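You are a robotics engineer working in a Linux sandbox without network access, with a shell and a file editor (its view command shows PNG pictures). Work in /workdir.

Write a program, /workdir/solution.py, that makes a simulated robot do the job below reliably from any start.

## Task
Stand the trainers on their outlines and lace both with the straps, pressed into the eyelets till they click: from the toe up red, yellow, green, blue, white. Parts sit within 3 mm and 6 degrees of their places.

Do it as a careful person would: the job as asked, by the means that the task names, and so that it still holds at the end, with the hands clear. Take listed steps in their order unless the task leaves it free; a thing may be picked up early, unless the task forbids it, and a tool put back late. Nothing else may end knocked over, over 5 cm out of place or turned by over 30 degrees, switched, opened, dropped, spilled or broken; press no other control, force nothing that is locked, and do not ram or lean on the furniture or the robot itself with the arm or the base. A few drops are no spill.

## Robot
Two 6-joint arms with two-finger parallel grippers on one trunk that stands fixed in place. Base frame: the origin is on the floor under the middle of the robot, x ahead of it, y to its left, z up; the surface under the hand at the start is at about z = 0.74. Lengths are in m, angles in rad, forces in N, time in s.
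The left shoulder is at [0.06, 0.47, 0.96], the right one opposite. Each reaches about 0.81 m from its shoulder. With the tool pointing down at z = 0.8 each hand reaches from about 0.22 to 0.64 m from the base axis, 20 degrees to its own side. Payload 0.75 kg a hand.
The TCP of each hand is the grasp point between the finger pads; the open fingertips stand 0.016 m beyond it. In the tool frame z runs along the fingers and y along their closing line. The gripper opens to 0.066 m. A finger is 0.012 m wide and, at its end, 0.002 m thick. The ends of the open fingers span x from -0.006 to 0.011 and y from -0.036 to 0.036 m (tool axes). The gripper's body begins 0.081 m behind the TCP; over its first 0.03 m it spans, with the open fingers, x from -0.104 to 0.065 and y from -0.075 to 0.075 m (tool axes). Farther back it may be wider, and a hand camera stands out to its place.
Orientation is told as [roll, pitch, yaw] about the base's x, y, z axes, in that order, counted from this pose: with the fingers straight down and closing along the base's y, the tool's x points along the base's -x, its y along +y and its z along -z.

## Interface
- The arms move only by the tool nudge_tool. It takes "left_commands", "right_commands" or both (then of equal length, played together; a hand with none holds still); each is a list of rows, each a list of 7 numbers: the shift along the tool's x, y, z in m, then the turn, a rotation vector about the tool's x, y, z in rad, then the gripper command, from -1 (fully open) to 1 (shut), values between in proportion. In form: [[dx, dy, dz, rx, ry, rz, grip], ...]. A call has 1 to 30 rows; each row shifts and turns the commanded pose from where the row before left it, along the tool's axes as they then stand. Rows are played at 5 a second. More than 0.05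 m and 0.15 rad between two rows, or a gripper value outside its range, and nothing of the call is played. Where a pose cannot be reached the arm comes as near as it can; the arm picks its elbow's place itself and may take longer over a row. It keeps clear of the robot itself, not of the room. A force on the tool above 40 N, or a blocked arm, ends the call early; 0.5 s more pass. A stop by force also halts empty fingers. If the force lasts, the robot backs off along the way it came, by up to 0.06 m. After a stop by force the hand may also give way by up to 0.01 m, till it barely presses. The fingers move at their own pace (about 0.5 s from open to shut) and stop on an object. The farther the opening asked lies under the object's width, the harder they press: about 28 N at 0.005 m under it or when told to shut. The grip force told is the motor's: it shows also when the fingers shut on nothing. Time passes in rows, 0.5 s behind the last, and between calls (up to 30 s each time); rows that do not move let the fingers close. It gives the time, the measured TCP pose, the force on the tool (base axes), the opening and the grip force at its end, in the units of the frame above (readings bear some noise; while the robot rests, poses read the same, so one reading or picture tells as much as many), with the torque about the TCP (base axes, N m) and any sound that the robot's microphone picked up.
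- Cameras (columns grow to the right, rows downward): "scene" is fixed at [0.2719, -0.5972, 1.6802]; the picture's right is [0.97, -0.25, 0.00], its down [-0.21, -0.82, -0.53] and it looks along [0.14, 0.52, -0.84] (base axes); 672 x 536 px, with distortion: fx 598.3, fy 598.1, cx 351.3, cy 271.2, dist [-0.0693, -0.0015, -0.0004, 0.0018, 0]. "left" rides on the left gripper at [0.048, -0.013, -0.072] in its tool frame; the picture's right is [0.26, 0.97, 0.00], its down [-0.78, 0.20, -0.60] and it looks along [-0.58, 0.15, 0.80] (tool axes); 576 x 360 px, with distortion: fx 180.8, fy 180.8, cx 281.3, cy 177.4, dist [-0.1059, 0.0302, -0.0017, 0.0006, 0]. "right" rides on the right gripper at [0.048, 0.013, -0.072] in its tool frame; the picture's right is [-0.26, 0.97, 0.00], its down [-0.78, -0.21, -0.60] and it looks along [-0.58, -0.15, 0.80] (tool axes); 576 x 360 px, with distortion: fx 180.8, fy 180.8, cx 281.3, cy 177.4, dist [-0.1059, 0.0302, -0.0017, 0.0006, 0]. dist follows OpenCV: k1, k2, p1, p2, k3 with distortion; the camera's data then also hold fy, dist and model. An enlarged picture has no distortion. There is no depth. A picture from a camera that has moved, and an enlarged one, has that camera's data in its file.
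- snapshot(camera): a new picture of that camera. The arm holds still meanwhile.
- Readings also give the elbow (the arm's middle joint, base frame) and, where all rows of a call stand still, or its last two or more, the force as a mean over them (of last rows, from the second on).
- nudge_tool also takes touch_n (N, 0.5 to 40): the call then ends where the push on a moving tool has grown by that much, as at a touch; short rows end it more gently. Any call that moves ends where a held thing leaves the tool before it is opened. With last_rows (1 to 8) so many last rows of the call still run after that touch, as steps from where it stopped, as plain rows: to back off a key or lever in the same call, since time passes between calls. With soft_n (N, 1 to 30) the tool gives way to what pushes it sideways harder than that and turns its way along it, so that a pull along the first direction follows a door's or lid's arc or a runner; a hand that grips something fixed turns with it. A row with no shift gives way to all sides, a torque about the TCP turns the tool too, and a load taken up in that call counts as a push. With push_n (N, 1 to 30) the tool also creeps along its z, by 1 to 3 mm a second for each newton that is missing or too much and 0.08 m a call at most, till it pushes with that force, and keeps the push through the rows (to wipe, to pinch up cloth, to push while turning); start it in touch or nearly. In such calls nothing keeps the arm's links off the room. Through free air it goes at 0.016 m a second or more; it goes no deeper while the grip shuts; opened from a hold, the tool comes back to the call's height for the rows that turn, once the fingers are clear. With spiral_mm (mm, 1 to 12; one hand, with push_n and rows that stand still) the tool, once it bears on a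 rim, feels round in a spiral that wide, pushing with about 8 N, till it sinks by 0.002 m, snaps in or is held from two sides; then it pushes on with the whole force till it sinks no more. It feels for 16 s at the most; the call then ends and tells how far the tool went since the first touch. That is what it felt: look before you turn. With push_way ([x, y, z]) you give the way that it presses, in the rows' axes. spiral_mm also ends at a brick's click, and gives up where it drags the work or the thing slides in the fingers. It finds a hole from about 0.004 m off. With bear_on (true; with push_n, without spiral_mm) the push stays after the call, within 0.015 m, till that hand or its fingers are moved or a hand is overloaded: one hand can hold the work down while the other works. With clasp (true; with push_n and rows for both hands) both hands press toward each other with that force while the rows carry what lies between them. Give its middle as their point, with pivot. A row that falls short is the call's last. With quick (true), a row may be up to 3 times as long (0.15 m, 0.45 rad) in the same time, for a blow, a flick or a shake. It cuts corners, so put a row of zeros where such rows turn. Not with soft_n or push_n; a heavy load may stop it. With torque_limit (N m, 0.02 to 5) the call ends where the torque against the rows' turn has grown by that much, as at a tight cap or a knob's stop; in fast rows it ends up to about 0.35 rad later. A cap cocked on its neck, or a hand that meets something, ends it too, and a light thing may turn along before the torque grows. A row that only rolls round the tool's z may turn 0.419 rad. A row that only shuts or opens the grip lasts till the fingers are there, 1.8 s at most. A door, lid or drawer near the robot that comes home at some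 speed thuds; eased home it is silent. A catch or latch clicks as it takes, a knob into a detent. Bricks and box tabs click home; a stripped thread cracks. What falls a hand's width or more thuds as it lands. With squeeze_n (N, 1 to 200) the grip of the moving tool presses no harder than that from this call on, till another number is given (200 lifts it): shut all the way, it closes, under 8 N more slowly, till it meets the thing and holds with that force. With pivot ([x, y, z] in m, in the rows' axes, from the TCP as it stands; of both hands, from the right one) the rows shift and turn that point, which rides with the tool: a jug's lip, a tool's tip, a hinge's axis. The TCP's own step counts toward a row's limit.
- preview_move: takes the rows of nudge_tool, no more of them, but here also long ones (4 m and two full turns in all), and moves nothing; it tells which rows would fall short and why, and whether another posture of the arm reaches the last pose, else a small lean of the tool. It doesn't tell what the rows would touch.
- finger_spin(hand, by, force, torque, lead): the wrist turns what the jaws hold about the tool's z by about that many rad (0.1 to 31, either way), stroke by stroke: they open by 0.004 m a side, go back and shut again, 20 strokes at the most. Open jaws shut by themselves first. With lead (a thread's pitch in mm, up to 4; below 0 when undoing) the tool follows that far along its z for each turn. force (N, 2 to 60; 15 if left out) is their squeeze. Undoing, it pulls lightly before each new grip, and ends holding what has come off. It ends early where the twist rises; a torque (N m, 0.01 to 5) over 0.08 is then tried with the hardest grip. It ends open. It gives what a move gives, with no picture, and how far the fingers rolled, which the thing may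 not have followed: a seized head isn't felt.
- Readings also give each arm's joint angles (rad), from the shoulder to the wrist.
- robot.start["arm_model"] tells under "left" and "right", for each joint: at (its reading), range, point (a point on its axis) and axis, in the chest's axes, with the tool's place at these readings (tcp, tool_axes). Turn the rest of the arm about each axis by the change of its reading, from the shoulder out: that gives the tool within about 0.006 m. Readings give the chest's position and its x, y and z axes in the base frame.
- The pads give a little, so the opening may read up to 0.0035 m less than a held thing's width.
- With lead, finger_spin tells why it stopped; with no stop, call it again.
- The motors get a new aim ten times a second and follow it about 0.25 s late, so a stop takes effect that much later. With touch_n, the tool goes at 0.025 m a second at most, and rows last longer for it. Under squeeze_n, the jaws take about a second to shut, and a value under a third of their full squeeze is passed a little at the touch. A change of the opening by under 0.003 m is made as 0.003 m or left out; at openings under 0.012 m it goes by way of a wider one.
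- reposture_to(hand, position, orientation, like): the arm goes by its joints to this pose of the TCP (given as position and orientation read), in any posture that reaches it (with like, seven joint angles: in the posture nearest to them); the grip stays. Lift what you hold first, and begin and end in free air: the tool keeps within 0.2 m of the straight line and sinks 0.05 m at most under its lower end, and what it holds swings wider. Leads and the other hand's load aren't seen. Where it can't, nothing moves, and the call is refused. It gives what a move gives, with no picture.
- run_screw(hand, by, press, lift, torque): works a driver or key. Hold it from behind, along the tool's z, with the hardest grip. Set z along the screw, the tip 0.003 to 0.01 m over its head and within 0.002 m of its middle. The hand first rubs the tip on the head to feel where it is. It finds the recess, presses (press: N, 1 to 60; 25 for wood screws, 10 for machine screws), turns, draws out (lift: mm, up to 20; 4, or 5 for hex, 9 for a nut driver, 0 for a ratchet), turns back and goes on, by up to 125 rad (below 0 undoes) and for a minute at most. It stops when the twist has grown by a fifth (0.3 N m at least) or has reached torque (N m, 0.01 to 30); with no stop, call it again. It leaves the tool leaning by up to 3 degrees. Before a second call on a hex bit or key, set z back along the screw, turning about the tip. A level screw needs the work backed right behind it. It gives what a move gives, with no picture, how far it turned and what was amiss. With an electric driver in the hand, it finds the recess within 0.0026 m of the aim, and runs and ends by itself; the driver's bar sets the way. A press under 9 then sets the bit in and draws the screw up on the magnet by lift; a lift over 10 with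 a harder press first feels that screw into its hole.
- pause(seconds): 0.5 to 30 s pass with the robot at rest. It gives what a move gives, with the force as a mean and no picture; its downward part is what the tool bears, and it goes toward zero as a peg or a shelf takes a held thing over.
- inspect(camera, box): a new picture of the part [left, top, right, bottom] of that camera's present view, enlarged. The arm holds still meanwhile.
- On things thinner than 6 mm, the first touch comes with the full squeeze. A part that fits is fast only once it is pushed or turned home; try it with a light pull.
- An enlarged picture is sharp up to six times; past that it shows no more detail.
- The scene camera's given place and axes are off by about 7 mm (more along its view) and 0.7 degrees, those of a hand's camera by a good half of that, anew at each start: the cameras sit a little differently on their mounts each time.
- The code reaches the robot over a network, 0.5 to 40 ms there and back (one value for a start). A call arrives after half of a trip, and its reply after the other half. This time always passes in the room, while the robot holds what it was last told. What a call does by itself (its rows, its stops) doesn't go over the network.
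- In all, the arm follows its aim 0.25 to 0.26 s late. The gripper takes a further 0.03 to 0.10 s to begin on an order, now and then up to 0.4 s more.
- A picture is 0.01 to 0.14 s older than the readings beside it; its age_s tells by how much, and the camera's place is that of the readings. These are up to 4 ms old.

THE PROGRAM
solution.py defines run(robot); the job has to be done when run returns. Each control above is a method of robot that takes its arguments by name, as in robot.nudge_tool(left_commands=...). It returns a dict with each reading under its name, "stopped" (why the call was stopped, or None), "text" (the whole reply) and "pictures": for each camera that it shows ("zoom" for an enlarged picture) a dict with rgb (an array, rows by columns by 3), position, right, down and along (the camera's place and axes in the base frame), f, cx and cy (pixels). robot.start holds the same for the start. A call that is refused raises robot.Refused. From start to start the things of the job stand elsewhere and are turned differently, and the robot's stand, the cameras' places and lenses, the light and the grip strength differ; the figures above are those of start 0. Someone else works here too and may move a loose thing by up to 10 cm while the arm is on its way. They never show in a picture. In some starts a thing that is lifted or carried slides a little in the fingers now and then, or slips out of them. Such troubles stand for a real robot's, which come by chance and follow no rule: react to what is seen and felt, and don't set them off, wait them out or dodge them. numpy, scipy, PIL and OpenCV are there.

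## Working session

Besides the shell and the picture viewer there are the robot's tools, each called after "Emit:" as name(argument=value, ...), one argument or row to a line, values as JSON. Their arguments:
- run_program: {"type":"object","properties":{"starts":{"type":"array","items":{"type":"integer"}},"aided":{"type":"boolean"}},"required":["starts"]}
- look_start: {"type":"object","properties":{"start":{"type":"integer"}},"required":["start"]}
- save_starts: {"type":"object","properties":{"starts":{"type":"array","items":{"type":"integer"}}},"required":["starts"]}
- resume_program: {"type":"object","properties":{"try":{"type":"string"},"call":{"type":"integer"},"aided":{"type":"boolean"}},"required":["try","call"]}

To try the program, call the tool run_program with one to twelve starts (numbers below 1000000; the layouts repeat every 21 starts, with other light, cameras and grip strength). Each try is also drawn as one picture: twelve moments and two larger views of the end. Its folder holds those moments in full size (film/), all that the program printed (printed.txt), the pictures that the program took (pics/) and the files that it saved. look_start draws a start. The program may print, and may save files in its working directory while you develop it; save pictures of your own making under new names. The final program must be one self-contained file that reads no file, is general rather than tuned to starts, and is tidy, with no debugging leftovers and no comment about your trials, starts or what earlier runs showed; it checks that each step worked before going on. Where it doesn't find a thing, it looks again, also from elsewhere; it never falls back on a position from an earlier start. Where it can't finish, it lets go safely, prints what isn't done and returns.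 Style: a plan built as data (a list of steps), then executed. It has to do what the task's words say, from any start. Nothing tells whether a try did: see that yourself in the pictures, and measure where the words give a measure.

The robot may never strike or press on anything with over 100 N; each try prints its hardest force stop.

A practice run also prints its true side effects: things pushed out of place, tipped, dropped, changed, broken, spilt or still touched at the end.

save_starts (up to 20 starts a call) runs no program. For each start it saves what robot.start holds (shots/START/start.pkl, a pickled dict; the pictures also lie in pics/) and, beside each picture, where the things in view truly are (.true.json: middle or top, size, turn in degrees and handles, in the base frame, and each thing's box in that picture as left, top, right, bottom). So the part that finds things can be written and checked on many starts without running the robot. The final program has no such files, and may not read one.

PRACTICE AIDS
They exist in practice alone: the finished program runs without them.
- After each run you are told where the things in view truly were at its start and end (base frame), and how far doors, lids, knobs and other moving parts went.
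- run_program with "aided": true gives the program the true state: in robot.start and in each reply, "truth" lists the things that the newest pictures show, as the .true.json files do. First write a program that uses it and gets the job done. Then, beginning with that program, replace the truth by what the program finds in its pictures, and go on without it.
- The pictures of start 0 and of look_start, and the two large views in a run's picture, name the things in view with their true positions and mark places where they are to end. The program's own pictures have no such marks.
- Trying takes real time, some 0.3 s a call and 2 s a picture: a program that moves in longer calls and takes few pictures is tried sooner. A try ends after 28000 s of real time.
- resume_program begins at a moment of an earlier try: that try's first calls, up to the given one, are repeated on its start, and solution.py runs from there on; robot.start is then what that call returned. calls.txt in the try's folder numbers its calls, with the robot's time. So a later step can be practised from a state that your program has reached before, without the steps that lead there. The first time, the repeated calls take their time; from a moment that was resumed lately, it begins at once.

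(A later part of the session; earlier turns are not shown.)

```bash
cd /workdir; cat src/75_grasps.py src/80_strap.py src/90_main.py; cat dev/e6.py dev/tracer.py dev/hooks.py dev/ed.py
```

```text
# ------------------------------------------------------------------ grasps

class Grasp:
    """Where the tip goes in a strap's axes, and where it sits once the fingers have shut.

    A grasp that laces can carry the strap straight into the eyelets; with any
    other the strap is first laid where such a grasp is possible.
    """

    def __init__(self, held, width, laces=False, cost=0.0, askew=(0, 0)):
        self.held, self.width, self.laces, self.cost = held, width, laces, cost
        yaw, roll = askew
        self.tip = shift(BLOCK) @ pose(rot(Y * yaw)) @ shift(-BLOCK) @ held @ pose(rot(X * roll))


def by_the_ends(slant, flip):
    """Pinch the block's ends just above the band, slanted from over the strap toward its side."""
    low = 4.95 * abs(np.cos(slant)) - 4.07
    tip = frame([0, -np.sin(slant), -np.cos(slant)], flip * X, [0, low * MM, 0])
    back, across = np.mgrid[0:12:25j, 0:1:41j].reshape(2, -1)
    pad = np.c_[(9.9 + 0.538 * back) * across - 4.95 - 0.339 * back, 0 * back, -back]
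    _, y, z = carry(tip, pad * MM).T / MM
    band = 6.6 + 1.7 * np.sqrt(np.maximum(1 - (y / 3.23) ** 2, 0))
    return shift(Z * MM * ((band - z)[abs(y) < 3.23].max() + 0.2)) @ tip


def across_the_block(down, closing, lean):
    """Pinch two long faces of the block, leaning along the strap."""
    depth = 4.07 - 4.95 * abs(np.sin(lean)) if down[1] else 1.5
    return frame(down * np.cos(lean) + X * np.sin(lean), closing,
                 BLOCK + MM * (down * depth + X * 2.5 * np.sin(lean)))


def all_grasps():
    length, width, height = 2 * BLOCK_HALF
    grasps = [Grasp(by_the_ends(slant * DEG, flip), length, True, cost) for slant, flip, cost in (
        (60, 1, 0), (54, 1, 0.01), (66, 1, 0.02), (46, 1, 0.03), (54, -1, 0.04), (46, -1, 0.05))]
    for flip in (1, -1):
        plain = [(by_the_ends(slant * DEG, flip), length, 0.0008 * abs(slant - 75))
                 for slant in (0, 25, 44, 54, 66, 78, 90, 102, 114, 124, 134)]
        for lean in (0, -15, 15, -28, 28, -38, 38, -46, 46):
            plain += [(across_the_block(-Y, flip * Z, lean * DEG), height, 0.0008 * abs(lean)),
                      (across_the_block(-Z, flip * Y, lean * DEG), width, 0.0008 * abs(lean))]
        grasps += [Grasp(held, size, False, 0.3 + cost + (abs(yaw) + 1.5 * abs(roll)) / 100,
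                         (yaw * DEG, roll * DEG))
                   for held, size, cost in plain for yaw in (0, -15, 15) for roll in (0, -10, 10)]
    return grasps


GRASPS = all_grasps()
HALF_TURN = pose(rot(Z * np.pi))
REACHING = np.vstack([HAND] + [finger_solid(0.026, back).points[[4, 5, 6, 7, 12, 13, 14, 15]]
                               for back in (0.035, 0.05, 0.065, 0.08)])
# ------------------------------------------------------------------ straps

class Strap:
    """One strap on its way from the table into its trainer's eyelets."""

    def __init__(self, trainer, colour):
        self.trainer, self.colour, self.arm, self.cell = trainer, colour, trainer.arm, trainer.cell
        self.name = f"{colour} strap of the {trainer.name}"
        self.solid, self.row = STRAPS[colour], COLOURS.index(colour)
        self.pose = self.held = None

    @property
    def seat(self):
        """The strap's pose once it has clicked in."""
        return self.trainer.pose @ flat(*self.trainer.eyelets.pairs[self.row].mean(0) + Z * 2.9 * MM, 90 * DEG)

    # Finding it

    def is_fair_game(self, strap):
        """Whether a place is on this arm's side and off the board."""
        x, y, _ = between(self.trainer.place, strap)[:3] * [1, self.arm.side, 1]
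        return y > -0.18 and x < 0.24 and not (abs(x) < 0.17 and y < 0.06)

    def scene_hints(self, afresh):
        """Where the scene camera suggests such a strap, the likeliest first."""
        scene, hints = self.cell.survey(afresh), []
        near = carry(self.trainer.place_in_scene, [-0.05, self.arm.side * 0.17, 0])
        for score, guesses in spot_straps(scene, self.colour, near, 0.45):
            strap = inverse(self.trainer.to_scene) @ guesses[0]
            if self.is_fair_game(strap) and len(hints) < 10:
                score += max(fit_resting(scene, self.colour, guess).support for guess in guesses[:3])
                score += 0.2 * self.cell.ground.surrounds(guesses[0][:3, 3])
                outward = self.arm.side * between(self.trainer.place, strap)[1]
                hints.append((score + 3 * min(outward, 0.04), strap[:3, 3]))
        return [place for _, place in sorted(hints, key=lambda hint: -hint[0])]

    def seek_near(self, place, radii):
        """Look down on a place; True if the strap is there."""
        away = place - self.arm.shoulder
        if not self.arm.view(place, 10 * DEG, np.arctan2(away[1], away[0]), 0.2, lead=10 * DEG):
            return False
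        for radius in radii:
            picture = self.arm.look(place, radius)
            for _, guesses in spot_straps(picture, self.colour, place, radius + 0.04)[:4]:
                if not self.is_fair_game(guesses[0]):
                    continue
                fit = max((fit_resting(picture, self.colour, guess) for guess in guesses),
                          key=lambda fit: fit.support)
                if fit.support > 0.4 and radius > 0.06:
                    picture = self.arm.look(carry(fit.pose, self.solid.points))
                    fit = fit_resting(picture, self.colour, fit.pose)
                if fit.support > 0.6 and fit.count > 60:
                    self.pose = fit.pose
                    return True
        return False

    def find(self):
        """Find the strap: where it last was, else by the scene camera, else by looking round."""
        if self.pose is not None and self.seek_near(np.r_[self.pose[:2, 3], TABLE], (0.05, 0.14)):
            return
        for afresh in (False, True) if self.pose is None else (True,):
            for place in self.scene_hints(afresh)[:3 if afresh else 1]:
                if self.seek_near(place, (0.05, 0.14)):
                    return
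        for x, y in ((0.12, 0.18), (0.08, 0.35), (-0.07, 0.33), (-0.07, 0.17), (-0.24, 0.33),
                     (-0.24, 0.15), (-0.25, -0.03)):
            if self.seek_near(carry(self.trainer.place, [x, self.arm.side * y, 0]), (0.13,)):
                return
        raise Failed(f"the {self.name} was not found")

    def track(self):
        """Measure the resting strap again from close by; False if it is no longer there."""
        picture = self.arm.look(carry(self.pose, self.solid.points), 0.012)
        block = carry(self.pose, BLOCK)
        moved = picture.project(block) + slide(picture, self.solid, self.colour, self.pose, 0.009)[0]
        guess = shift(picture.on_level([moved], block[2])[0] - block) @ self.pose
        fit = fit_resting(picture, self.colour, guess)
        if fit.support < 0.5:
            return False
        self.pose = fit.pose
        return True

    # Taking it

    def trouble(self, tip):
        """How badly the hand would sit at a pose, by how deep it dips into what may stand there."""
        if tip[2, 2] > -np.cos(57 * DEG) or not (self.arm.reaches(tip) and
                                                 self.arm.reaches(tip @ shift(-Z * 0.045))):
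            return np.inf
        points = carry(self.trainer.to_scene @ tip, REACHING)
        room = points[:, 2] - TABLE - self.cell.ground.height(points)
        return 10 * np.maximum(0.008 - room, 0).sum()

    def lacing_grasps(self):
        return [grasp for grasp in GRASPS if grasp.laces and self.arm.reaches(self.seat @ grasp.held)
                and self.arm.reaches(shift(Z * 0.03) @ self.seat @ grasp.held)]

    def choose_grasp(self, tried):
        """The best grasp; the strap's pose is turned end for end if that suits it."""
        options = [(grasp.cost + 0.15 * tried.count(grasp) + self.trouble(strap @ grasp.tip), strap, grasp)
                   for strap in (self.pose, self.pose @ HALF_TURN)
                   for grasp in self.lacing_grasps() + [grasp for grasp in GRASPS if not grasp.laces]]
        cost, self.pose, grasp = min(options, key=lambda option: option[0])
        if cost == np.inf:
            raise Failed(f"the {self.name} is out of reach")
        return grasp

    def check_hold(self, doubt=spread([0.5, 1, 1], [4, 1.5, 1.5]), also=()):
        """See how the strap sits in the fingers; the picture, or None if it has gone."""
        arm = self.arm
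        if arm.opening < 0.005:
            return None
        picture = arm.look(np.vstack([carry(arm.tip @ inverse(self.held), self.solid.points), *also]), 0.008)
        fit = Fit(picture, self.solid, self.colour, picture.tip @ inverse(self.held), doubt, 2 * MM)
        if fit.support < 0.6:
            again = Fit(picture, self.solid, self.colour, picture.tip @ inverse(self.held), 4 * doubt, 7 * MM)
            fit = max(fit, again, key=lambda fit: fit.support)
        if fit.support > 0.4:
            self.held = inverse(fit.pose) @ picture.tip
        self.pose = arm.tip @ inverse(self.held)
        picture.hide(self.solid, picture.tip @ inverse(self.held))
        return picture

    def take(self, grasp):
        """Close in on the strap, pinch it and lift it; False if that did not work."""
        arm = self.arm
        arm.set_opening(grasp.width + 0.01)
        for back, go in ((0.045, arm.travel), (0.024, arm.move), (0.013, arm.move), (0.009, arm.move)):
            target = self.pose @ grasp.tip @ shift(-Z * back)
            if not arm.reaches(target):
                return False
            go(target)
            if not self.track():
                return False
            if back < 0.02 and np.hypot(*between(self.pose @ grasp.tip, arm.tip)[:2]) < 1.6 * MM:
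                break
        target = shift(-Z * MM) @ self.pose @ grasp.tip @ shift(Z * 0.5 * MM)
        arm.follow(arm.line(target, 0.004), rest=1, learn=False)
        arm.work_fingers(0)
        if not -3 * MM < arm.opening - grasp.width < 1.5 * MM:
            return False
        self.held = grasp.held
        arm.follow(arm.line(shift(Z * 0.03) @ arm.tip, 0.008), rest=1, learn=False)
        return self.check_hold(spread([1, 2, 2], [8, 3, 3])) is not None

    def let_go(self):
        arm = self.arm
        arm.relax()
        arm.work_fingers(min(max(arm.opening, 0.012) + 0.009, FULL_OPENING))
        arm.follow(arm.line(arm.tip @ shift(-Z * 0.025), 0.008), rest=1, learn=False)

    def put_aside(self):
        """Lay the held strap on bare table, turned so that it can be taken for lacing."""
        rest = RESTS[0] if is_lying(self.pose) else flat(0, 0, TABLE, 0)
        grasps, options = self.lacing_grasps(), []
        for x, y in lattice([-0.28, 0.03], [-0.02, 0.24], 0.036):
            place = carry(self.trainer.place, [x, self.arm.side * y, 0]) * [1, 1, 0]
            around = carry(self.trainer.to_scene, place + np.vstack([circle(12) * r for r in (0.015, 0.03, 0.045)]))
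            clutter = 30 * self.cell.ground.height(around).mean()
            for yaw in np.arange(0, 360, 20) * DEG:
                strap = flat(*place, yaw) @ rest
                cost = clutter + self.trouble(strap @ self.held) if clutter < 0.5 else np.inf
                if cost < np.inf:
                    cost += min(grasp.cost + self.trouble(end @ grasp.tip)
                                for grasp in grasps for end in (strap, strap @ HALF_TURN))
                options.append((cost + 0.1 * np.hypot(x + 0.1, y - 0.13), strap))
        cost, strap = min(options, key=lambda option: option[0])
        if cost == np.inf:
            raise Failed(f"there is no room to lay the {self.name} down")
        self.arm.travel(shift(Z * 0.02) @ strap @ self.held)
        if self.check_hold() is None:
            return False
        self.arm.follow(self.arm.line(shift(-Z * MM) @ strap @ self.held, 0.005), rest=1, learn=False)
        self.pose = shift(Z * (strap[2, 3] - (self.arm.tip @ inverse(self.held))[2, 3])) @ self.arm.tip @ inverse(self.held)
        self.let_go()
        return True

    # Lacing it

    def measure(self):
        """See the held strap and the eyelets together; its shift and turn from its seat, or None."""
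        trainer, arm = self.trainer, self.arm
        picture = self.check_hold(also=carry(trainer.pose, trainer.eyelets.pairs[self.row:self.row + 3]))
        if picture is None:
            return None
        fit = fit_eyelets(picture, trainer.eyelets, trainer.pose, spread(4, 0.7))
        if fit.support > 0.6 and fit.count > 25:
            trainer.pose = fit.pose
        return between(self.seat, picture.tip @ inverse(self.held))

    def lead_to(self, before, above, go=None, **options):
        """Move the held strap to a place before and above its seat, in millimetres, and measure."""
        (go or self.arm.move)(self.seat @ shift(MM * np.array([0, before, above])) @ self.held, **options)
        return self.measure()

    def press(self):
        """Push the threaded strap straight down, harder and harder, till it clicks."""
        arm = self.arm
        aim, leads = arm.aim, arm.leads_for(-Z, arm.joints)
        for force in (4, 8, 12, 16, 20):
            if arm.clicks or arm.play([aim + force * leads] * 2)["stopped"]:
                break

    def thread(self):
        """Lower the pins into the eyelets and press; False if the strap was lost or did not click."""
        arm = self.arm
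        arm.clicks = 0
        if self.lead_to(12, 26, arm.travel) is None:
            return False
        for _ in range(6):
            for before, above in ((4, 17), (0, 12), (0, 11), (0, 10.5), (0, 10)):
                off = self.lead_to(before, above, stride=0.004)
                if off is None:
                    return False
                if np.hypot(*off[:2]) < 1.3 * MM and abs(off[5]) < 1.5 * DEG:
                    break
            off = self.lead_to(0, -1.5, stride=0.003, learn=False)
            if off is not None and np.hypot(*off[:2]) < 2.6 * MM and off[2] < 4 * MM and abs(off[3]) < 8 * DEG:
                self.press()
            arm.relax()
            if arm.clicks or off is None:
                break
            arm.move(shift(Z * 0.016) @ arm.tip, stride=0.005, learn=False)
        return arm.clicks > 0

    def is_seated(self):
        """Look whether the strap sits in its eyelets."""
        picture = self.arm.look(carry(self.seat, self.solid.points), 0.015)
        fit = Fit(picture, self.solid, self.colour, self.seat, spread(4, 6), 3 * MM)
        off = between(self.seat, fit.pose)
        return fit.support > 0.5 and np.linalg.norm(off[:3]) < 3.5 * MM and np.linalg.norm(off[3:]) < 7 * DEG

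    def lace(self):
        """Take the strap, set it into its eyelets and press it home."""
        tried, known = [], False
        for _ in range(8):
            if not known:
                self.find()
            grasp = self.choose_grasp(tried)
            tried.append(grasp)
            known = False
            if not self.take(grasp):
                self.let_go()
            elif not grasp.laces:
                known = self.put_aside()
            else:
                clicked = self.thread()
                self.let_go()
                if clicked and self.is_seated():
                    self.trainer.eyelets.laced = self.row + 1
                    return
                raise Failed(f"the {self.name} did not click in")
        raise Failed(f"the {self.name} could not be taken")


# ----------------------------------------------------------------- the job

class Cell:
    """The robot and what it knows of the table."""

    def __init__(self, robot):
        self.robot = robot
        self.arms = {name: Arm(robot, name) for name in ("left", "right")}
        self.trainers = {"left": Trainer(self, self.arms["right"]),
                         "right": Trainer(self, self.arms["left"])}
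        self.scene = self.board = self.ground = None

    def park(self, arms=None):
        moves = [(arm, arm.way_to(arm.parked)) for arm in arms or self.arms.values()
                 if gap(arm.tip, arm.parked) > 0.05]
        if moves:
            together(*moves)

    def survey(self, afresh=True):
        if afresh or self.scene is None:
            self.park()
            self.scene = survey(self.robot)
            if self.board is None:
                self.board = spot_board(self.scene)
            self.ground = Ground(self.scene, self.board)
        return self.scene

    def get_ready(self):
        """Learn where the hands' cameras sit, and find the board."""
        for arm in self.arms.values():
            arm.set_opening(FULL_OPENING)
        for y in (0.3, 0.15, 0.36, 0.22):
            unknown = [arm for arm in self.arms.values() if not arm.calibrated]
            if unknown:
                together(*[(arm, arm.way_to(frame(-Z, Y, [0.25, arm.side * y, 0.95]))) for arm in unknown])
            for arm in unknown:
                arm.calibrated = find_fingers(arm)
        self.survey()


import sys,os,copy; sys.path.insert(0,'/workdir/dev')
from hooks import *; from tracer import *
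S=load(); instrument_straps(S,*instrument(S))
S.Picture.__getstate__=lambda p:dict(p.__dict__,layers={})
def attach(c,robot):
    c.robot=robot
    for a in c.arms.values(): a.robot=robot
def checkpoint(c,k):
    robot=c.robot; r=robot.pause(seconds=0.5)
    attach(c,None); pickle.dump((c,k),open(f'ck{k:02d}_call{robot.k}_t{r["t"]:.2f}.pkl','wb')); attach(c,robot)
    print('== checkpoint',k,'call',robot.k,'t',r['t'],flush=True)
def steps(c):
    out=[c.get_ready]
    for t in c.trainers.values(): out.append(lambda t=t:(t.stand(),c.park()))
    out.append(c.survey)
    for colour in S.COLOURS:
        for t in c.trainers.values():
            def lace(t=t,colour=colour):
                c.park([a for a in c.arms.values() if a is not t.arm]); S.Strap(t,colour).lace()
            out.append(lace)
    return out
def run(robot,upto=99):
    resumed=robot.start['t']>0
    if resumed:
        fs=sorted(glob.glob('/workdir/runs/*/ck*_t*.pkl'),key=lambda f:(round(abs(float(f.split('_t')[-1][:-4])-robot.start['t']),2),f))
        print('resuming from',fs[0],robot.start['t']); c,k=pickle.load(open(fs[0],'rb')); attach(c,Rec(robot)); c.robot.k=int(fs[0].split('call')[1].split('_')[0])
    else: c,k=S.Cell(Rec(robot)),0
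    for i,f in enumerate(steps(c)[:upto]):
        if i<k: continue
        try: f()
        except S.Failed as e:
            print('STEP FAILED',i,e)
            if i<3: break
        checkpoint(c,i+1)
    c.survey(); import resource; u=resource.getrusage(0); print('RSS MB',u.ru_maxrss//1024,'cpu',u.ru_utime); print('\n'*2500)
"""wrap the program's functions to log and draw what they do"""
from hooks import *
def instrument(S,save=True):
    T=[0.0]
    def wrap(owner,name,after):
        f=getattr(owner,name)
        def g(*a,**k):
            try: r=f(*a,**k)
            except S.Failed as e: print(f'{T[0]:.0f}s',name,'FAILED',e); raise
            m=after(r,*a,**k)
            if m: print(f'{T[0]:.0f}s',name,m,flush=True)
            return r
        setattr(owner,name,g)
    def note(r,a,reply):
        T[0]=reply['t']
        if reply.get('stopped') or reply.get('heard'): return f"{a.name} {reply.get('heard','')} {(reply['stopped'] or '')[:90]} F {a.force}"
    wrap(S.Arm,'note',note)
    LOG=[]
    def fol(r,a,path,*x,**k):
        LOG.append((a.name,np.array(path),a.aim.copy(),a.joints.copy(),a.lag.copy(),x,k,a.opening)); 
        if save and len(LOG)%10==0: pickle.dump(LOG,open('moves.pkl','wb'))
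    wrap(S.Arm,'follow',fol)
    def ov(p,items,name):
        if save: overlay(S,p,items,f'{T[0]:03.0f}s_{name}')
    wrap(S,'find_fingers',lambda r,a:f'{a.name} {r} {(a.mount[:3,3]*1e3).round(1)}')
    def sv(r,robot):
        if save: N[0]+=1; cv2.imwrite(f'o{N[0]:03d}_scene.jpg',r.rgb[...,::-1]); pickle.dump(dict(rgb=r.rgb,f=r.f,cx=r.centre[0],cy=r.centre[1],pose=r.pose,hidden=r.hidden),open(f'scene{N[0]:03d}.pkl','wb'))
    wrap(S,'survey',sv)
    wrap(S,'spot_board',lambda r,p:'None' if r is None else f'{r[:2,3]} {np.degrees(S.yaw_of(r)):.1f}')
    wrap(S,'fit_eyelets',lambda r,p,e,*a,**k:ov(p,[(e,r.pose)],f'eye{r.support*100:.0f}_{r.count}'))
    def lo(r,a,O,Tt):
        if not Tt: ov(O[-1].picture,[(S.Outline(a.side>0),O[-1].pose)],'outline')
        else: return f'{np.degrees(a.offsets).round(1)} {r[:3,3]} {np.degrees(S.yaw_of(r)):.1f} n={len(O)}'
    wrap(S,'learn_offsets',lo)
    wrap(S.Trainer,'find',lambda r,t:six(S,t.place,t.pose))
    wrap(S.Trainer,'take',lambda r,t:f'{r} w{t.arm.opening} {t.arm.reply[t.arm.name+"_finger_force"]}N '+six(S,t.pose@t.grasp,t.arm.tip))
    wrap(S.Trainer,'carry_to',lambda r,t,w,*a,**k:f'{r} z{(w[2,3]-t.place[2,3])*1e3:.0f} '+six(S,w,t.pose)+' grip '+six(S,t.pose@t.grasp,t.arm.tip))
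    return wrap,ov

def gname(S,g):
    z=g.held[:3,2]; y=g.held[:3,1]
    kind='ends' if abs(y[0])>.9 else 'hgt' if abs(y[2])>.9 else 'wid'
    return f"{'L' if g.laces else 'S'}-{kind} slant{np.degrees(np.arctan2(-z[1],-z[2])):.0f} lean{np.degrees(np.arcsin(z[0])):.0f} flip{np.sign(y.sum()):.0f} askew{np.degrees(S.angle(g.held,g.tip)):.0f}"
def where(S,p): return f'{p[:3,3].round(3)} yaw{np.degrees(S.yaw_of(p)):.0f} up{p[:3,2].round(2)}'
def instrument_straps(S,wrap,ov):
    last={}
    init=S.Fit.__init__
    def finit(f,picture,shape,stuff,*a,**k):
        init(f,picture,shape,stuff,*a,**k)
        if stuff in S.COLOURS:
            if last.get('fit') is None or last['fit'].picture is not picture or f.support>=last['fit'].support: last['fit']=f
    S.Fit.__init__=finit
    def show(s,name):
        f=last.pop('fit',None)
        if f is None: return 'nofit'
        h=f.picture.hidden; f.picture.hidden=0*h
        ov(f.picture,[(s.solid,f.pose)],f'{s.colour}_{name}{f.support*100:.0f}'); f.picture.hidden=h
        return f'sup {f.support:.2f}/{f.count}'
    wrap(S.Strap,'scene_hints',lambda r,s,a:(last.clear(),f'{s.name} {[list(p[:2].round(3)) for p in r[:4]]}'.replace('np.float64',''))[1])
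    wrap(S.Strap,'seek_near',lambda r,s,p,rad:f'{r} {show(s,"seek")} '+(where(S,s.pose) if r else ''))
    wrap(S.Strap,'choose_grasp',lambda r,s,t:(last.__setitem__('g',r),f'{gname(S,r)} trouble {s.trouble(s.pose@r.tip):.2f}')[1])
    wrap(S.Strap,'track',lambda r,s:f'{r} {show(s,"track")} '+six(S,s.pose@last["g"].tip,s.arm.tip))
    def hold(r,s,*a,**k):
        last['h']=f'{r is not None} w{s.arm.opening*1e3:.1f} {show(s,"hold")} '+six(S,S.inverse(last["g"].held),S.inverse(s.held))
        if 'also' not in k: return last['h']
    wrap(S.Strap,'check_hold',hold)
    wrap(S.Strap,'take',lambda r,s,g:f'{r} w{s.arm.opening*1e3:.1f}')
    wrap(S.Strap,'put_aside',lambda r,s:f'{r} {where(S,s.pose)}')
    wrap(S.Strap,'measure',lambda r,s:'None' if r is None else f'{(r[:3]*1e3).round(1)} {np.degrees(r[3:]).round(1)} shoe '+six(S,s.trainer.place,s.trainer.pose)+' hold '+last['h'])
    for n in ('thread','press'): wrap(S.Strap,n,lambda r,s:f'{r} '+six(S,s.seat,s.arm.tip@S.inverse(s.held))+f' F{s.arm.force}')
    def seated(r,s):
        f=last.get('fit'); return f'{r} '+six(S,s.seat,f.pose)+' '+show(s,'seated')
    wrap(S.Strap,'is_seated',seated)
"""development hooks: save pictures with overlays, log moves"""
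import sys,glob,types,pickle,time,cv2,numpy as np
np.set_printoptions(precision=4,suppress=True,linewidth=200)
def load(upto='99'):
    m=types.ModuleType('S'); sys.modules['S']=m
    src=''.join(open(f).read() for f in sorted(glob.glob('/workdir/src/*.py')) if f.split('/')[-1][:2]<=upto)
    exec(compile(src,'/workdir/tmp/built.py','exec'),m.__dict__)
    try: open('/workdir/tmp/built.py','w').write(src)
    except OSError: pass
    return m
N=[0]
def overlay(S,pic,items,name,save=True):
    im=pic.rgb[...,::-1].copy()
    for shape,where in items:
        P,n=shape.outline(pic,where)
        uv=pic.project(S.carry(where,P))
        for u in uv[pic.shows(uv)]: cv2.circle(im,tuple((u*8).astype(int)),5,(255,0,255),-1,cv2.LINE_AA,3)
    N[0]+=1
    if save: cv2.imwrite(f'o{N[0]:03d}_{name}.jpg',im,[1,90])
    return im
def six(S,a,b):
    d=S.between(a,b); return f'{(d[:3]*1e3).round(1)} {np.degrees(d[3:]).round(1)}'
def truthT(S,t,flip=1):
    R=S.rot(S.Z*np.radians(t['yaw']))@(S.rot(S.X*flip*np.pi/2) if t['tilt']>45 else np.eye(3))
    return S.pose(R,np.array(t['centre'])-R@[0,0,.0032])
class Rec:
    """records every call; optionally replays the first n calls of an earlier record"""
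    def __init__(s,robot,replay=None,n=0):
        s.robot=robot; s.out=open('rec.pkl','wb'); s.k=0; s.n=n; s.Refused=getattr(robot,'Refused',Exception)
        s.old=read_rec(replay) if replay else None
        s.start=unpack(s.old[0][2]) if replay else robot.start
        s.put('start',{},s.start)
    def put(s,name,kw,r):
        if 'pictures' in r: r=dict(r,pictures={c:dict(p,rgb=cv2.imencode('.png',p['rgb'],[cv2.IMWRITE_PNG_COMPRESSION,1])[1]) for c,p in r['pictures'].items()})
        pickle.dump((name,kw,r),s.out); s.out.flush()
    def __getattr__(s,name):
        def call(**kw):
            s.k+=1
            if s.k<=s.n:
                assert s.old[s.k][0]==name,(s.k,name,s.old[s.k][0]); pickle.dump(s.old[s.k],s.out); return unpack(s.old[s.k][2])
            r=getattr(s.robot,name)(**kw); s.put(name,kw,r); return r
        return call
def unpack(r):
    return dict(r,pictures={c:dict(p,rgb=cv2.imdecode(p['rgb'],1)) for c,p in r['pictures'].items()}) if 'pictures' in r else r
def read_rec(path):
    out=[]; f=open(path if path.endswith('.pkl') else f'/workdir/runs/{path}/rec.pkl','rb')
    while True:
        try: out.append(pickle.load(f))
        except (EOFError,pickle.UnpicklingError): return out
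def plot(series,size=(260,200),title=''):
    """series: list of (x,y,bgr)"""
    im=np.full((size[1],size[0],3),255,np.uint8); xs=np.concatenate([s[0] for s in series]); ys=np.concatenate([s[1] for s in series])
    fx=lambda x:(10+(np.array(x)-xs.min())/(np.ptp(xs)+1e-9)*(size[0]-20)).astype(int); fy=lambda y:(size[1]-15-(np.array(y)-ys.min())/(np.ptp(ys)+1e-9)*(size[1]-35)).astype(int)
    cv2.line(im,(int(fx(0)),0),(int(fx(0)),999),(200,)*3); cv2.line(im,(0,int(fy(0))),(999,int(fy(0))),(200,)*3)
    for x,y,c in series:
        for u,v in zip(fx(x),fy(y)): cv2.circle(im,(int(u),int(v)),2,c,-1)
    cv2.putText(im,f'{title} y {ys.min():.1f}..{ys.max():.1f}',(2,11),0,.38,(0,0,0)); cv2.putText(im,f'x {xs.min():.1f}..{xs.max():.1f}',(2,size[1]-3),0,.38,(0,0,0)); cv2.rectangle(im,(0,0),(size[0]-1,size[1]-1),(0,0,0))
    return im
sys.path.insert(0,'/workdir/tmp')
from mont import mont
def sub(p,*pairs):
    p='/workdir/'+p; s=open(p).read()
    for a,b in pairs:
        assert s.count(a)==1,(p,a,s.count(a)); s=s.replace(a,b)
    open(p,'w').write(s)
def cut(p,a,b,new):
    p='/workdir/'+p; s=open(p).read(); i=s.index(a); j=s.index(b,i) if b else len(s); open(p,'w').write(s[:i]+new+s[j:])
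```

```bash
cd /workdir; cat tmp/sum.sh tmp/log.sh; ls runs | tail -8; ls runs/019_start2 | grep -v '^o[0-9]' | head -40; bash tmp/sum.sh 019_start0 019_start1 019_start2 019_start3 2>&1 | cut -c1-220 | head -80
```

```text
#!/bin/bash
for r in "$@"; do echo "## $r"; grep -v '^$' /workdir/runs/$r/printed.txt | grep -E 'FAILED|False|stopped|None$|thud|RSS|Error|resuming' | grep -v 'press None\|find_fingers' | sed 's/  */ /g; s/\[ /[/g; s/ \]/]/g; s/the force on the tool passed its limit at 40 N (the readings/40N/' | cut -c1-130; done
#!/bin/bash
# log.sh run from to : lines between checkpoints
grep -v '^$' /workdir/runs/$1/printed.txt | sed -n "/checkpoint $2 /,/checkpoint $3 /p" | sed 's/  */ /g; s/\[ /[/g; s/ \]/]/g; s/the force on the tool passed its limit at 40 N (the readings/40N/' | cut -c1-${4:-200}
017_start18
018_start0
018_start1
019_start0
019_start1
019_start2
019_start3
020_start1
calls.txt
ck01_call14_t11.50.pkl
ck02_call54_t57.10.pkl
ck03_call90_t103.10.pkl
ck04_call100_t106.70.pkl
ck05_call129_t140.60.pkl
ck06_call184_t229.50.pkl
ck07_call215_t268.50.pkl
ck08_call245_t307.80.pkl
ck09_call276_t348.10.pkl
ck10_call304_t384.20.pkl
ck11_call351_t452.30.pkl
ck12_call403_t529.50.pkl
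ck13_call435_t572.50.pkl
ck14_call499_t665.90.pkl
film
film.png
moves.pkl
pics
printed.txt
rec.pkl
scene001.pkl
scene044.pkl
scene223.pkl
solution.py
## 019_start0
93s note left stopped in row 2 (left hand): 40N F [-3.3 2.7 -0.4]
94s note left stopped in row 2 (left hand): 40N F [-1.2 0.5 -1.3]
166s track False sup 0.03/5 [-1.5 0.2 -23.1] [0.1 -0.4 0.2]
166s take False w21.4
232s is_seated False [-0.2 1.1 0.4] [-3. 0.9 0.4] sup 0.17/42
STEP FAILED 5 the red strap of the right trainer did not click in
247s note right stopped in row 4 (right hand): the force on the tool passed its limit at 40 N (the reading F [-34.2 -6.2 -7.4]
290s choose_grasp FAILED the yellow strap of the right trainer is out of reach
STEP FAILED 7 the yellow strap of the right trainer is out of reach
501s thread False [0. -2.1 23.] [1.9 -0.2 -0.5] F[0. -2.3 -9.5]
STEP FAILED 10 the blue strap of the left trainer did not click in
560s take False w0.0
747s thread False [1.5 1.5 21.7] [3.9 0.2 0.4] F[2.8 2.7 -9.1]
STEP FAILED 12 the white strap of the left trainer did not click in
803s is_seated False [0.4 -5.1 -0.9] [11.7 -1.1 4.2] sup 0.48/126
STEP FAILED 13 the white strap of the right trainer did not click in
RSS MB 420 cpu 100.713553
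## 019_start1
89s note left stopped in row 3 (left hand): 40N F [3.6 -4.5 -1.3]
91s note left stopped in row 2 (left hand): 40N F [0.2 -0.9 -1.4]
92s note left stopped in row 3 (left hand): 40N F [3.3 -5.1 0.5]
163s take False w0.0
182s take False w0.0
205s take False w0.0
218s seek_near False nofit 
232s seek_near False nofit 
233s seek_near False nofit 
234s seek_near False nofit 
235s seek_near False nofit 
236s seek_near False nofit 
241s seek_near False nofit 
243s seek_near False nofit 
245s seek_near False nofit 
249s seek_near False nofit 
STEP FAILED 5 the red strap of the right trainer was not found
290s is_seated False [0.4 -0.1 0.2] [-7.2 0.1 -0.7] sup 0.62/158
STEP FAILED 6 the yellow strap of the left trainer did not click in
298s seek_near False nofit 
306s seek_near False nofit 
310s seek_near False nofit 
ValueError: negative dimensions are not allowed
## 019_start2
188s track False sup 0.00/0 [-0.6 1.2 -43.3] [-0.4 0.1 0.2]
188s take False w26.2
267s is_seated False [-0.8 0. 0.2] [-7.6 0. 0.1] sup 0.65/164
STEP FAILED 6 the yellow strap of the left trainer did not click in
571s is_seated False [-0.3 -0.7 0.4] [2.3 0.9 2.4] sup 0.35/93
STEP FAILED 12 the white strap of the left trainer did not click in
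591s take False w21.0
665s is_seated False [0.3 -0.5 0.4] [4.1 -0.6 -1.5] sup 0.39/103
STEP FAILED 13 the white strap of the right trainer did not click in
RSS MB 408 cpu 77.902413
## 019_start3
91s note left stopped in row 3 (left hand): 40N F [-7. 8. -3.4]
92s note left stopped in row 2 (left hand): 40N F [-2.5 3. -0.8]
94s note left stopped in row 3 (left hand): 40N F [-3.8 4. -1.1]
96s note left stopped in row 3 (left hand): 40N F [-12. 13.5 -2.4]
98s carry_to False z-6 [-5.1 6.8 24.4] [0.8 0.9 -0.] grip [1. 3.3 16.5] [-6.3 -4.4 -1.8]
194s take False w26.9
248s take False w26.9
260s take False w25.8
301s track False sup 0.12/38 [-1. -4.3 -43.3] [0.8 -0.4 -0.2]
301s take False w25.8
642s is_seated False [-0.5 -0.7 0.1] [-1.8 1.6 1.5] sup 0.32/88
STEP FAILED 12 the white strap of the left trainer did not click in
664s track False sup 0.30/53 [0.5 -0.6 -10.4] [0.2 0.3 0.2]
664s take False w26.9
772s thread False [0.2 -0.7 11.5] [-1.7 -0. 0.4] F[11.7 -18. -9.8]
STEP FAILED 13 the white strap of the right trainer did not click in
RSS MB 459 cpu 97.186273
```

```bash
cd /workdir; bash tmp/log.sh 019_start2 4 6 200 | head -80; ls runs/019_start2/film
```

```text
== checkpoint 4 call 100 t 106.7
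102s scene_hints red strap of the left trainer [[(0.518), (-0.364)]]
112s seek_near True sup 0.97/111 [0.52 -0.365 0.754] yaw90 up[-0.01 0. 1.]
112s choose_grasp L-ends slant46 lean0 flip1 askew0 trouble 0.00
117s track True sup 0.83/218 [1.9 1.2 -43.7] [-0.5 -0.8 0.5]
118s track True sup 0.80/212 [0.6 4.4 -23.7] [-0.5 -0.4 0.1]
119s track True sup 0.81/218 [-0.8 0.6 -13.1] [-0.4 0.2 -0.1]
124s check_hold True w14.9 sup 0.98/278 [-0.2 1.3 -1.2] [-0.3 0.3 0.2]
124s take True w14.9
128s measure [-5.8 8.8 26.6] [-0.6 0.3 0.1] shoe [-0.7 -0.2 -0.8] [-0.1 -0.1 -0.3] hold True w14.9 sup 0.76/169 [-0.3 1.3 -1.3] [-1. 0.3 0.8]
129s measure [-3.2 2.2 18.2] [-0.8 -0.3 0.8] shoe [-0.7 0.1 -0.8] [-0. 0. -0.1] hold True w14.9 sup 0.62/144 [-0.4 1.6 -1.1] [-1.5 -0.4 1.9]
130s measure [-1. 0.7 14.] [-2.8 -0.1 1.2] shoe [-0.6 -0.1 -0.8] [-0.1 -0.1 -0.2] hold True w14.9 sup 0.78/195 [-0.4 2.3 -0.6] [-4.4 -0.8 2.7]
132s measure [0.3 -0. 2.9] [-0.5 0.7 -0.7] shoe [-0.6 -0.8 -1.1] [-0. -0.4 0.3] hold True w14.9 sup 0.77/190 [-0.2 2.8 -0.4] [-5. -0.7 2.6]
136s note right snap F [1.1 1.9 17.5]
136s press None [0.7 0.6 -0.8] [-0.2 0.7 -0.8] F[1.1 1.9 17.5]
136s thread True [0.1 1.3 -0.4] [-0. 0.7 -1.1] F[-7.1 -10.7 -2.5]
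138s note right pop F [-4.9 -8.3 -2.3]
139s is_seated True [0.2 1. 1.9] [-2.8 -0.2 0.3] sup 0.82/195
== checkpoint 5 call 129 t 140.6
145s scene_hints red strap of the right trainer [[(0.685), (0.322)]]
151s seek_near True sup 0.98/163 [0.679 0.32 0.743] yaw-158 up[-0.38 0.93 -0.]
151s choose_grasp S-hgt slant90 lean-28 flip-1 askew0 trouble 0.06
158s track True sup 0.96/180 [1.9 0.7 -44.1] [0.1 0.1 0.2]
159s track True sup 0.95/184 [-0. 0.9 -23.7] [0.2 -0.2 0.2]
160s track True sup 0.95/180 [-0.6 2.4 -13.2] [0.5 -0.1 0.3]
161s track True sup 0.96/183 [0.6 2. -10.4] [-0.3 0.2 -0.]
165s check_hold True w10.3 sup 0.98/148 [-2.4 -0.9 -0.1] [0.9 -1.8 -1.]
165s take True w10.3
172s check_hold True w10.3 sup 0.95/148 [-2.4 -1.1 -0.1] [0.7 -1.7 -1.1]
177s put_aside True [0.446 0.181 0.744] yaw-160 up[-0.34 0.94 0.01]
177s choose_grasp L-ends slant60 lean0 flip1 askew0 trouble 0.00
188s track False sup 0.00/0 [-0.6 1.2 -43.3] [-0.4 0.1 0.2]
188s take False w26.2
197s seek_near True sup 0.97/62 [0.513 0.194 0.744] yaw-143 up[-0.6 0.8 -0.]
197s choose_grasp L-ends slant66 lean0 flip1 askew0 trouble 0.00
204s track True sup 0.99/263 [4.6 -0.2 -44.4] [-0.3 0.1 0.4]
205s track True sup 0.97/264 [-0.7 4.3 -24.1] [-0.3 -0.2 0.3]
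206s track True sup 0.97/263 [-1. 0.5 -12.5] [0.1 -0. 0.1]
210s check_hold True w14.9 sup 0.96/282 [-0.1 -0.8 -0.5] [-0.9 0.9 -0.1]
210s take True w14.9
217s measure [-2.2 9.4 28.6] [-0.2 0.6 -0.4] shoe [0.2 1.5 -2.2] [0.2 -0.2 -0.1] hold True w14.9 sup 0.88/181 [-0.1 -0.9 -0.6] [-0.4 1. -0.2]
218s measure [-0.6 2.4 18.2] [-0.8 0.3 -0.3] shoe [-0. 1.5 -2.1] [0.2 -0.2 -0.1] hold True w14.9 sup 0.88/205 [-0.1 -0.7 -0.5] [-0.9 0.9 -0.3]
220s measure [-1.1 0.1 13.1] [-0.8 0.1 -0.5] shoe [0.1 1.5 -2.2] [0.2 -0.2 -0.1] hold True w14.9 sup 0.86/220 [-0.1 -0.6 -0.5] [-1.3 0.9 -0.7]
222s measure [0.2 -1.3 1.1] [-0.9 0.5 -0.2] shoe [-0.7 1. -2.4] [0.1 -0.1 0.] hold True w14.9 sup 0.73/217 [-0.2 -0.4 -0.5] [-1.7 1. -0.9]
224s note left snap F [-4.4 4.9 13.6]
224s press None [0.1 -0.9 -0.7] [-0.6 0.4 -0.2] F[-4.4 4.9 13.6]
225s thread True [-0.1 -0.8 -0.4] [-0.6 0.6 -0.2] F[-0.1 1.6 -0.5]
228s is_seated True [-0.4 -1.2 0.2] [-5.9 -0.3 1.7] sup 0.79/187
== checkpoint 6 call 184 t 229.5
00_0s.png
01_27s.png
02_57s.png
03_83s.png
04_112s.png
05_145s.png
06_208s.png
07_261s.png
08_330s.png
09_412s.png
10_545s.png
11_672s.png
```

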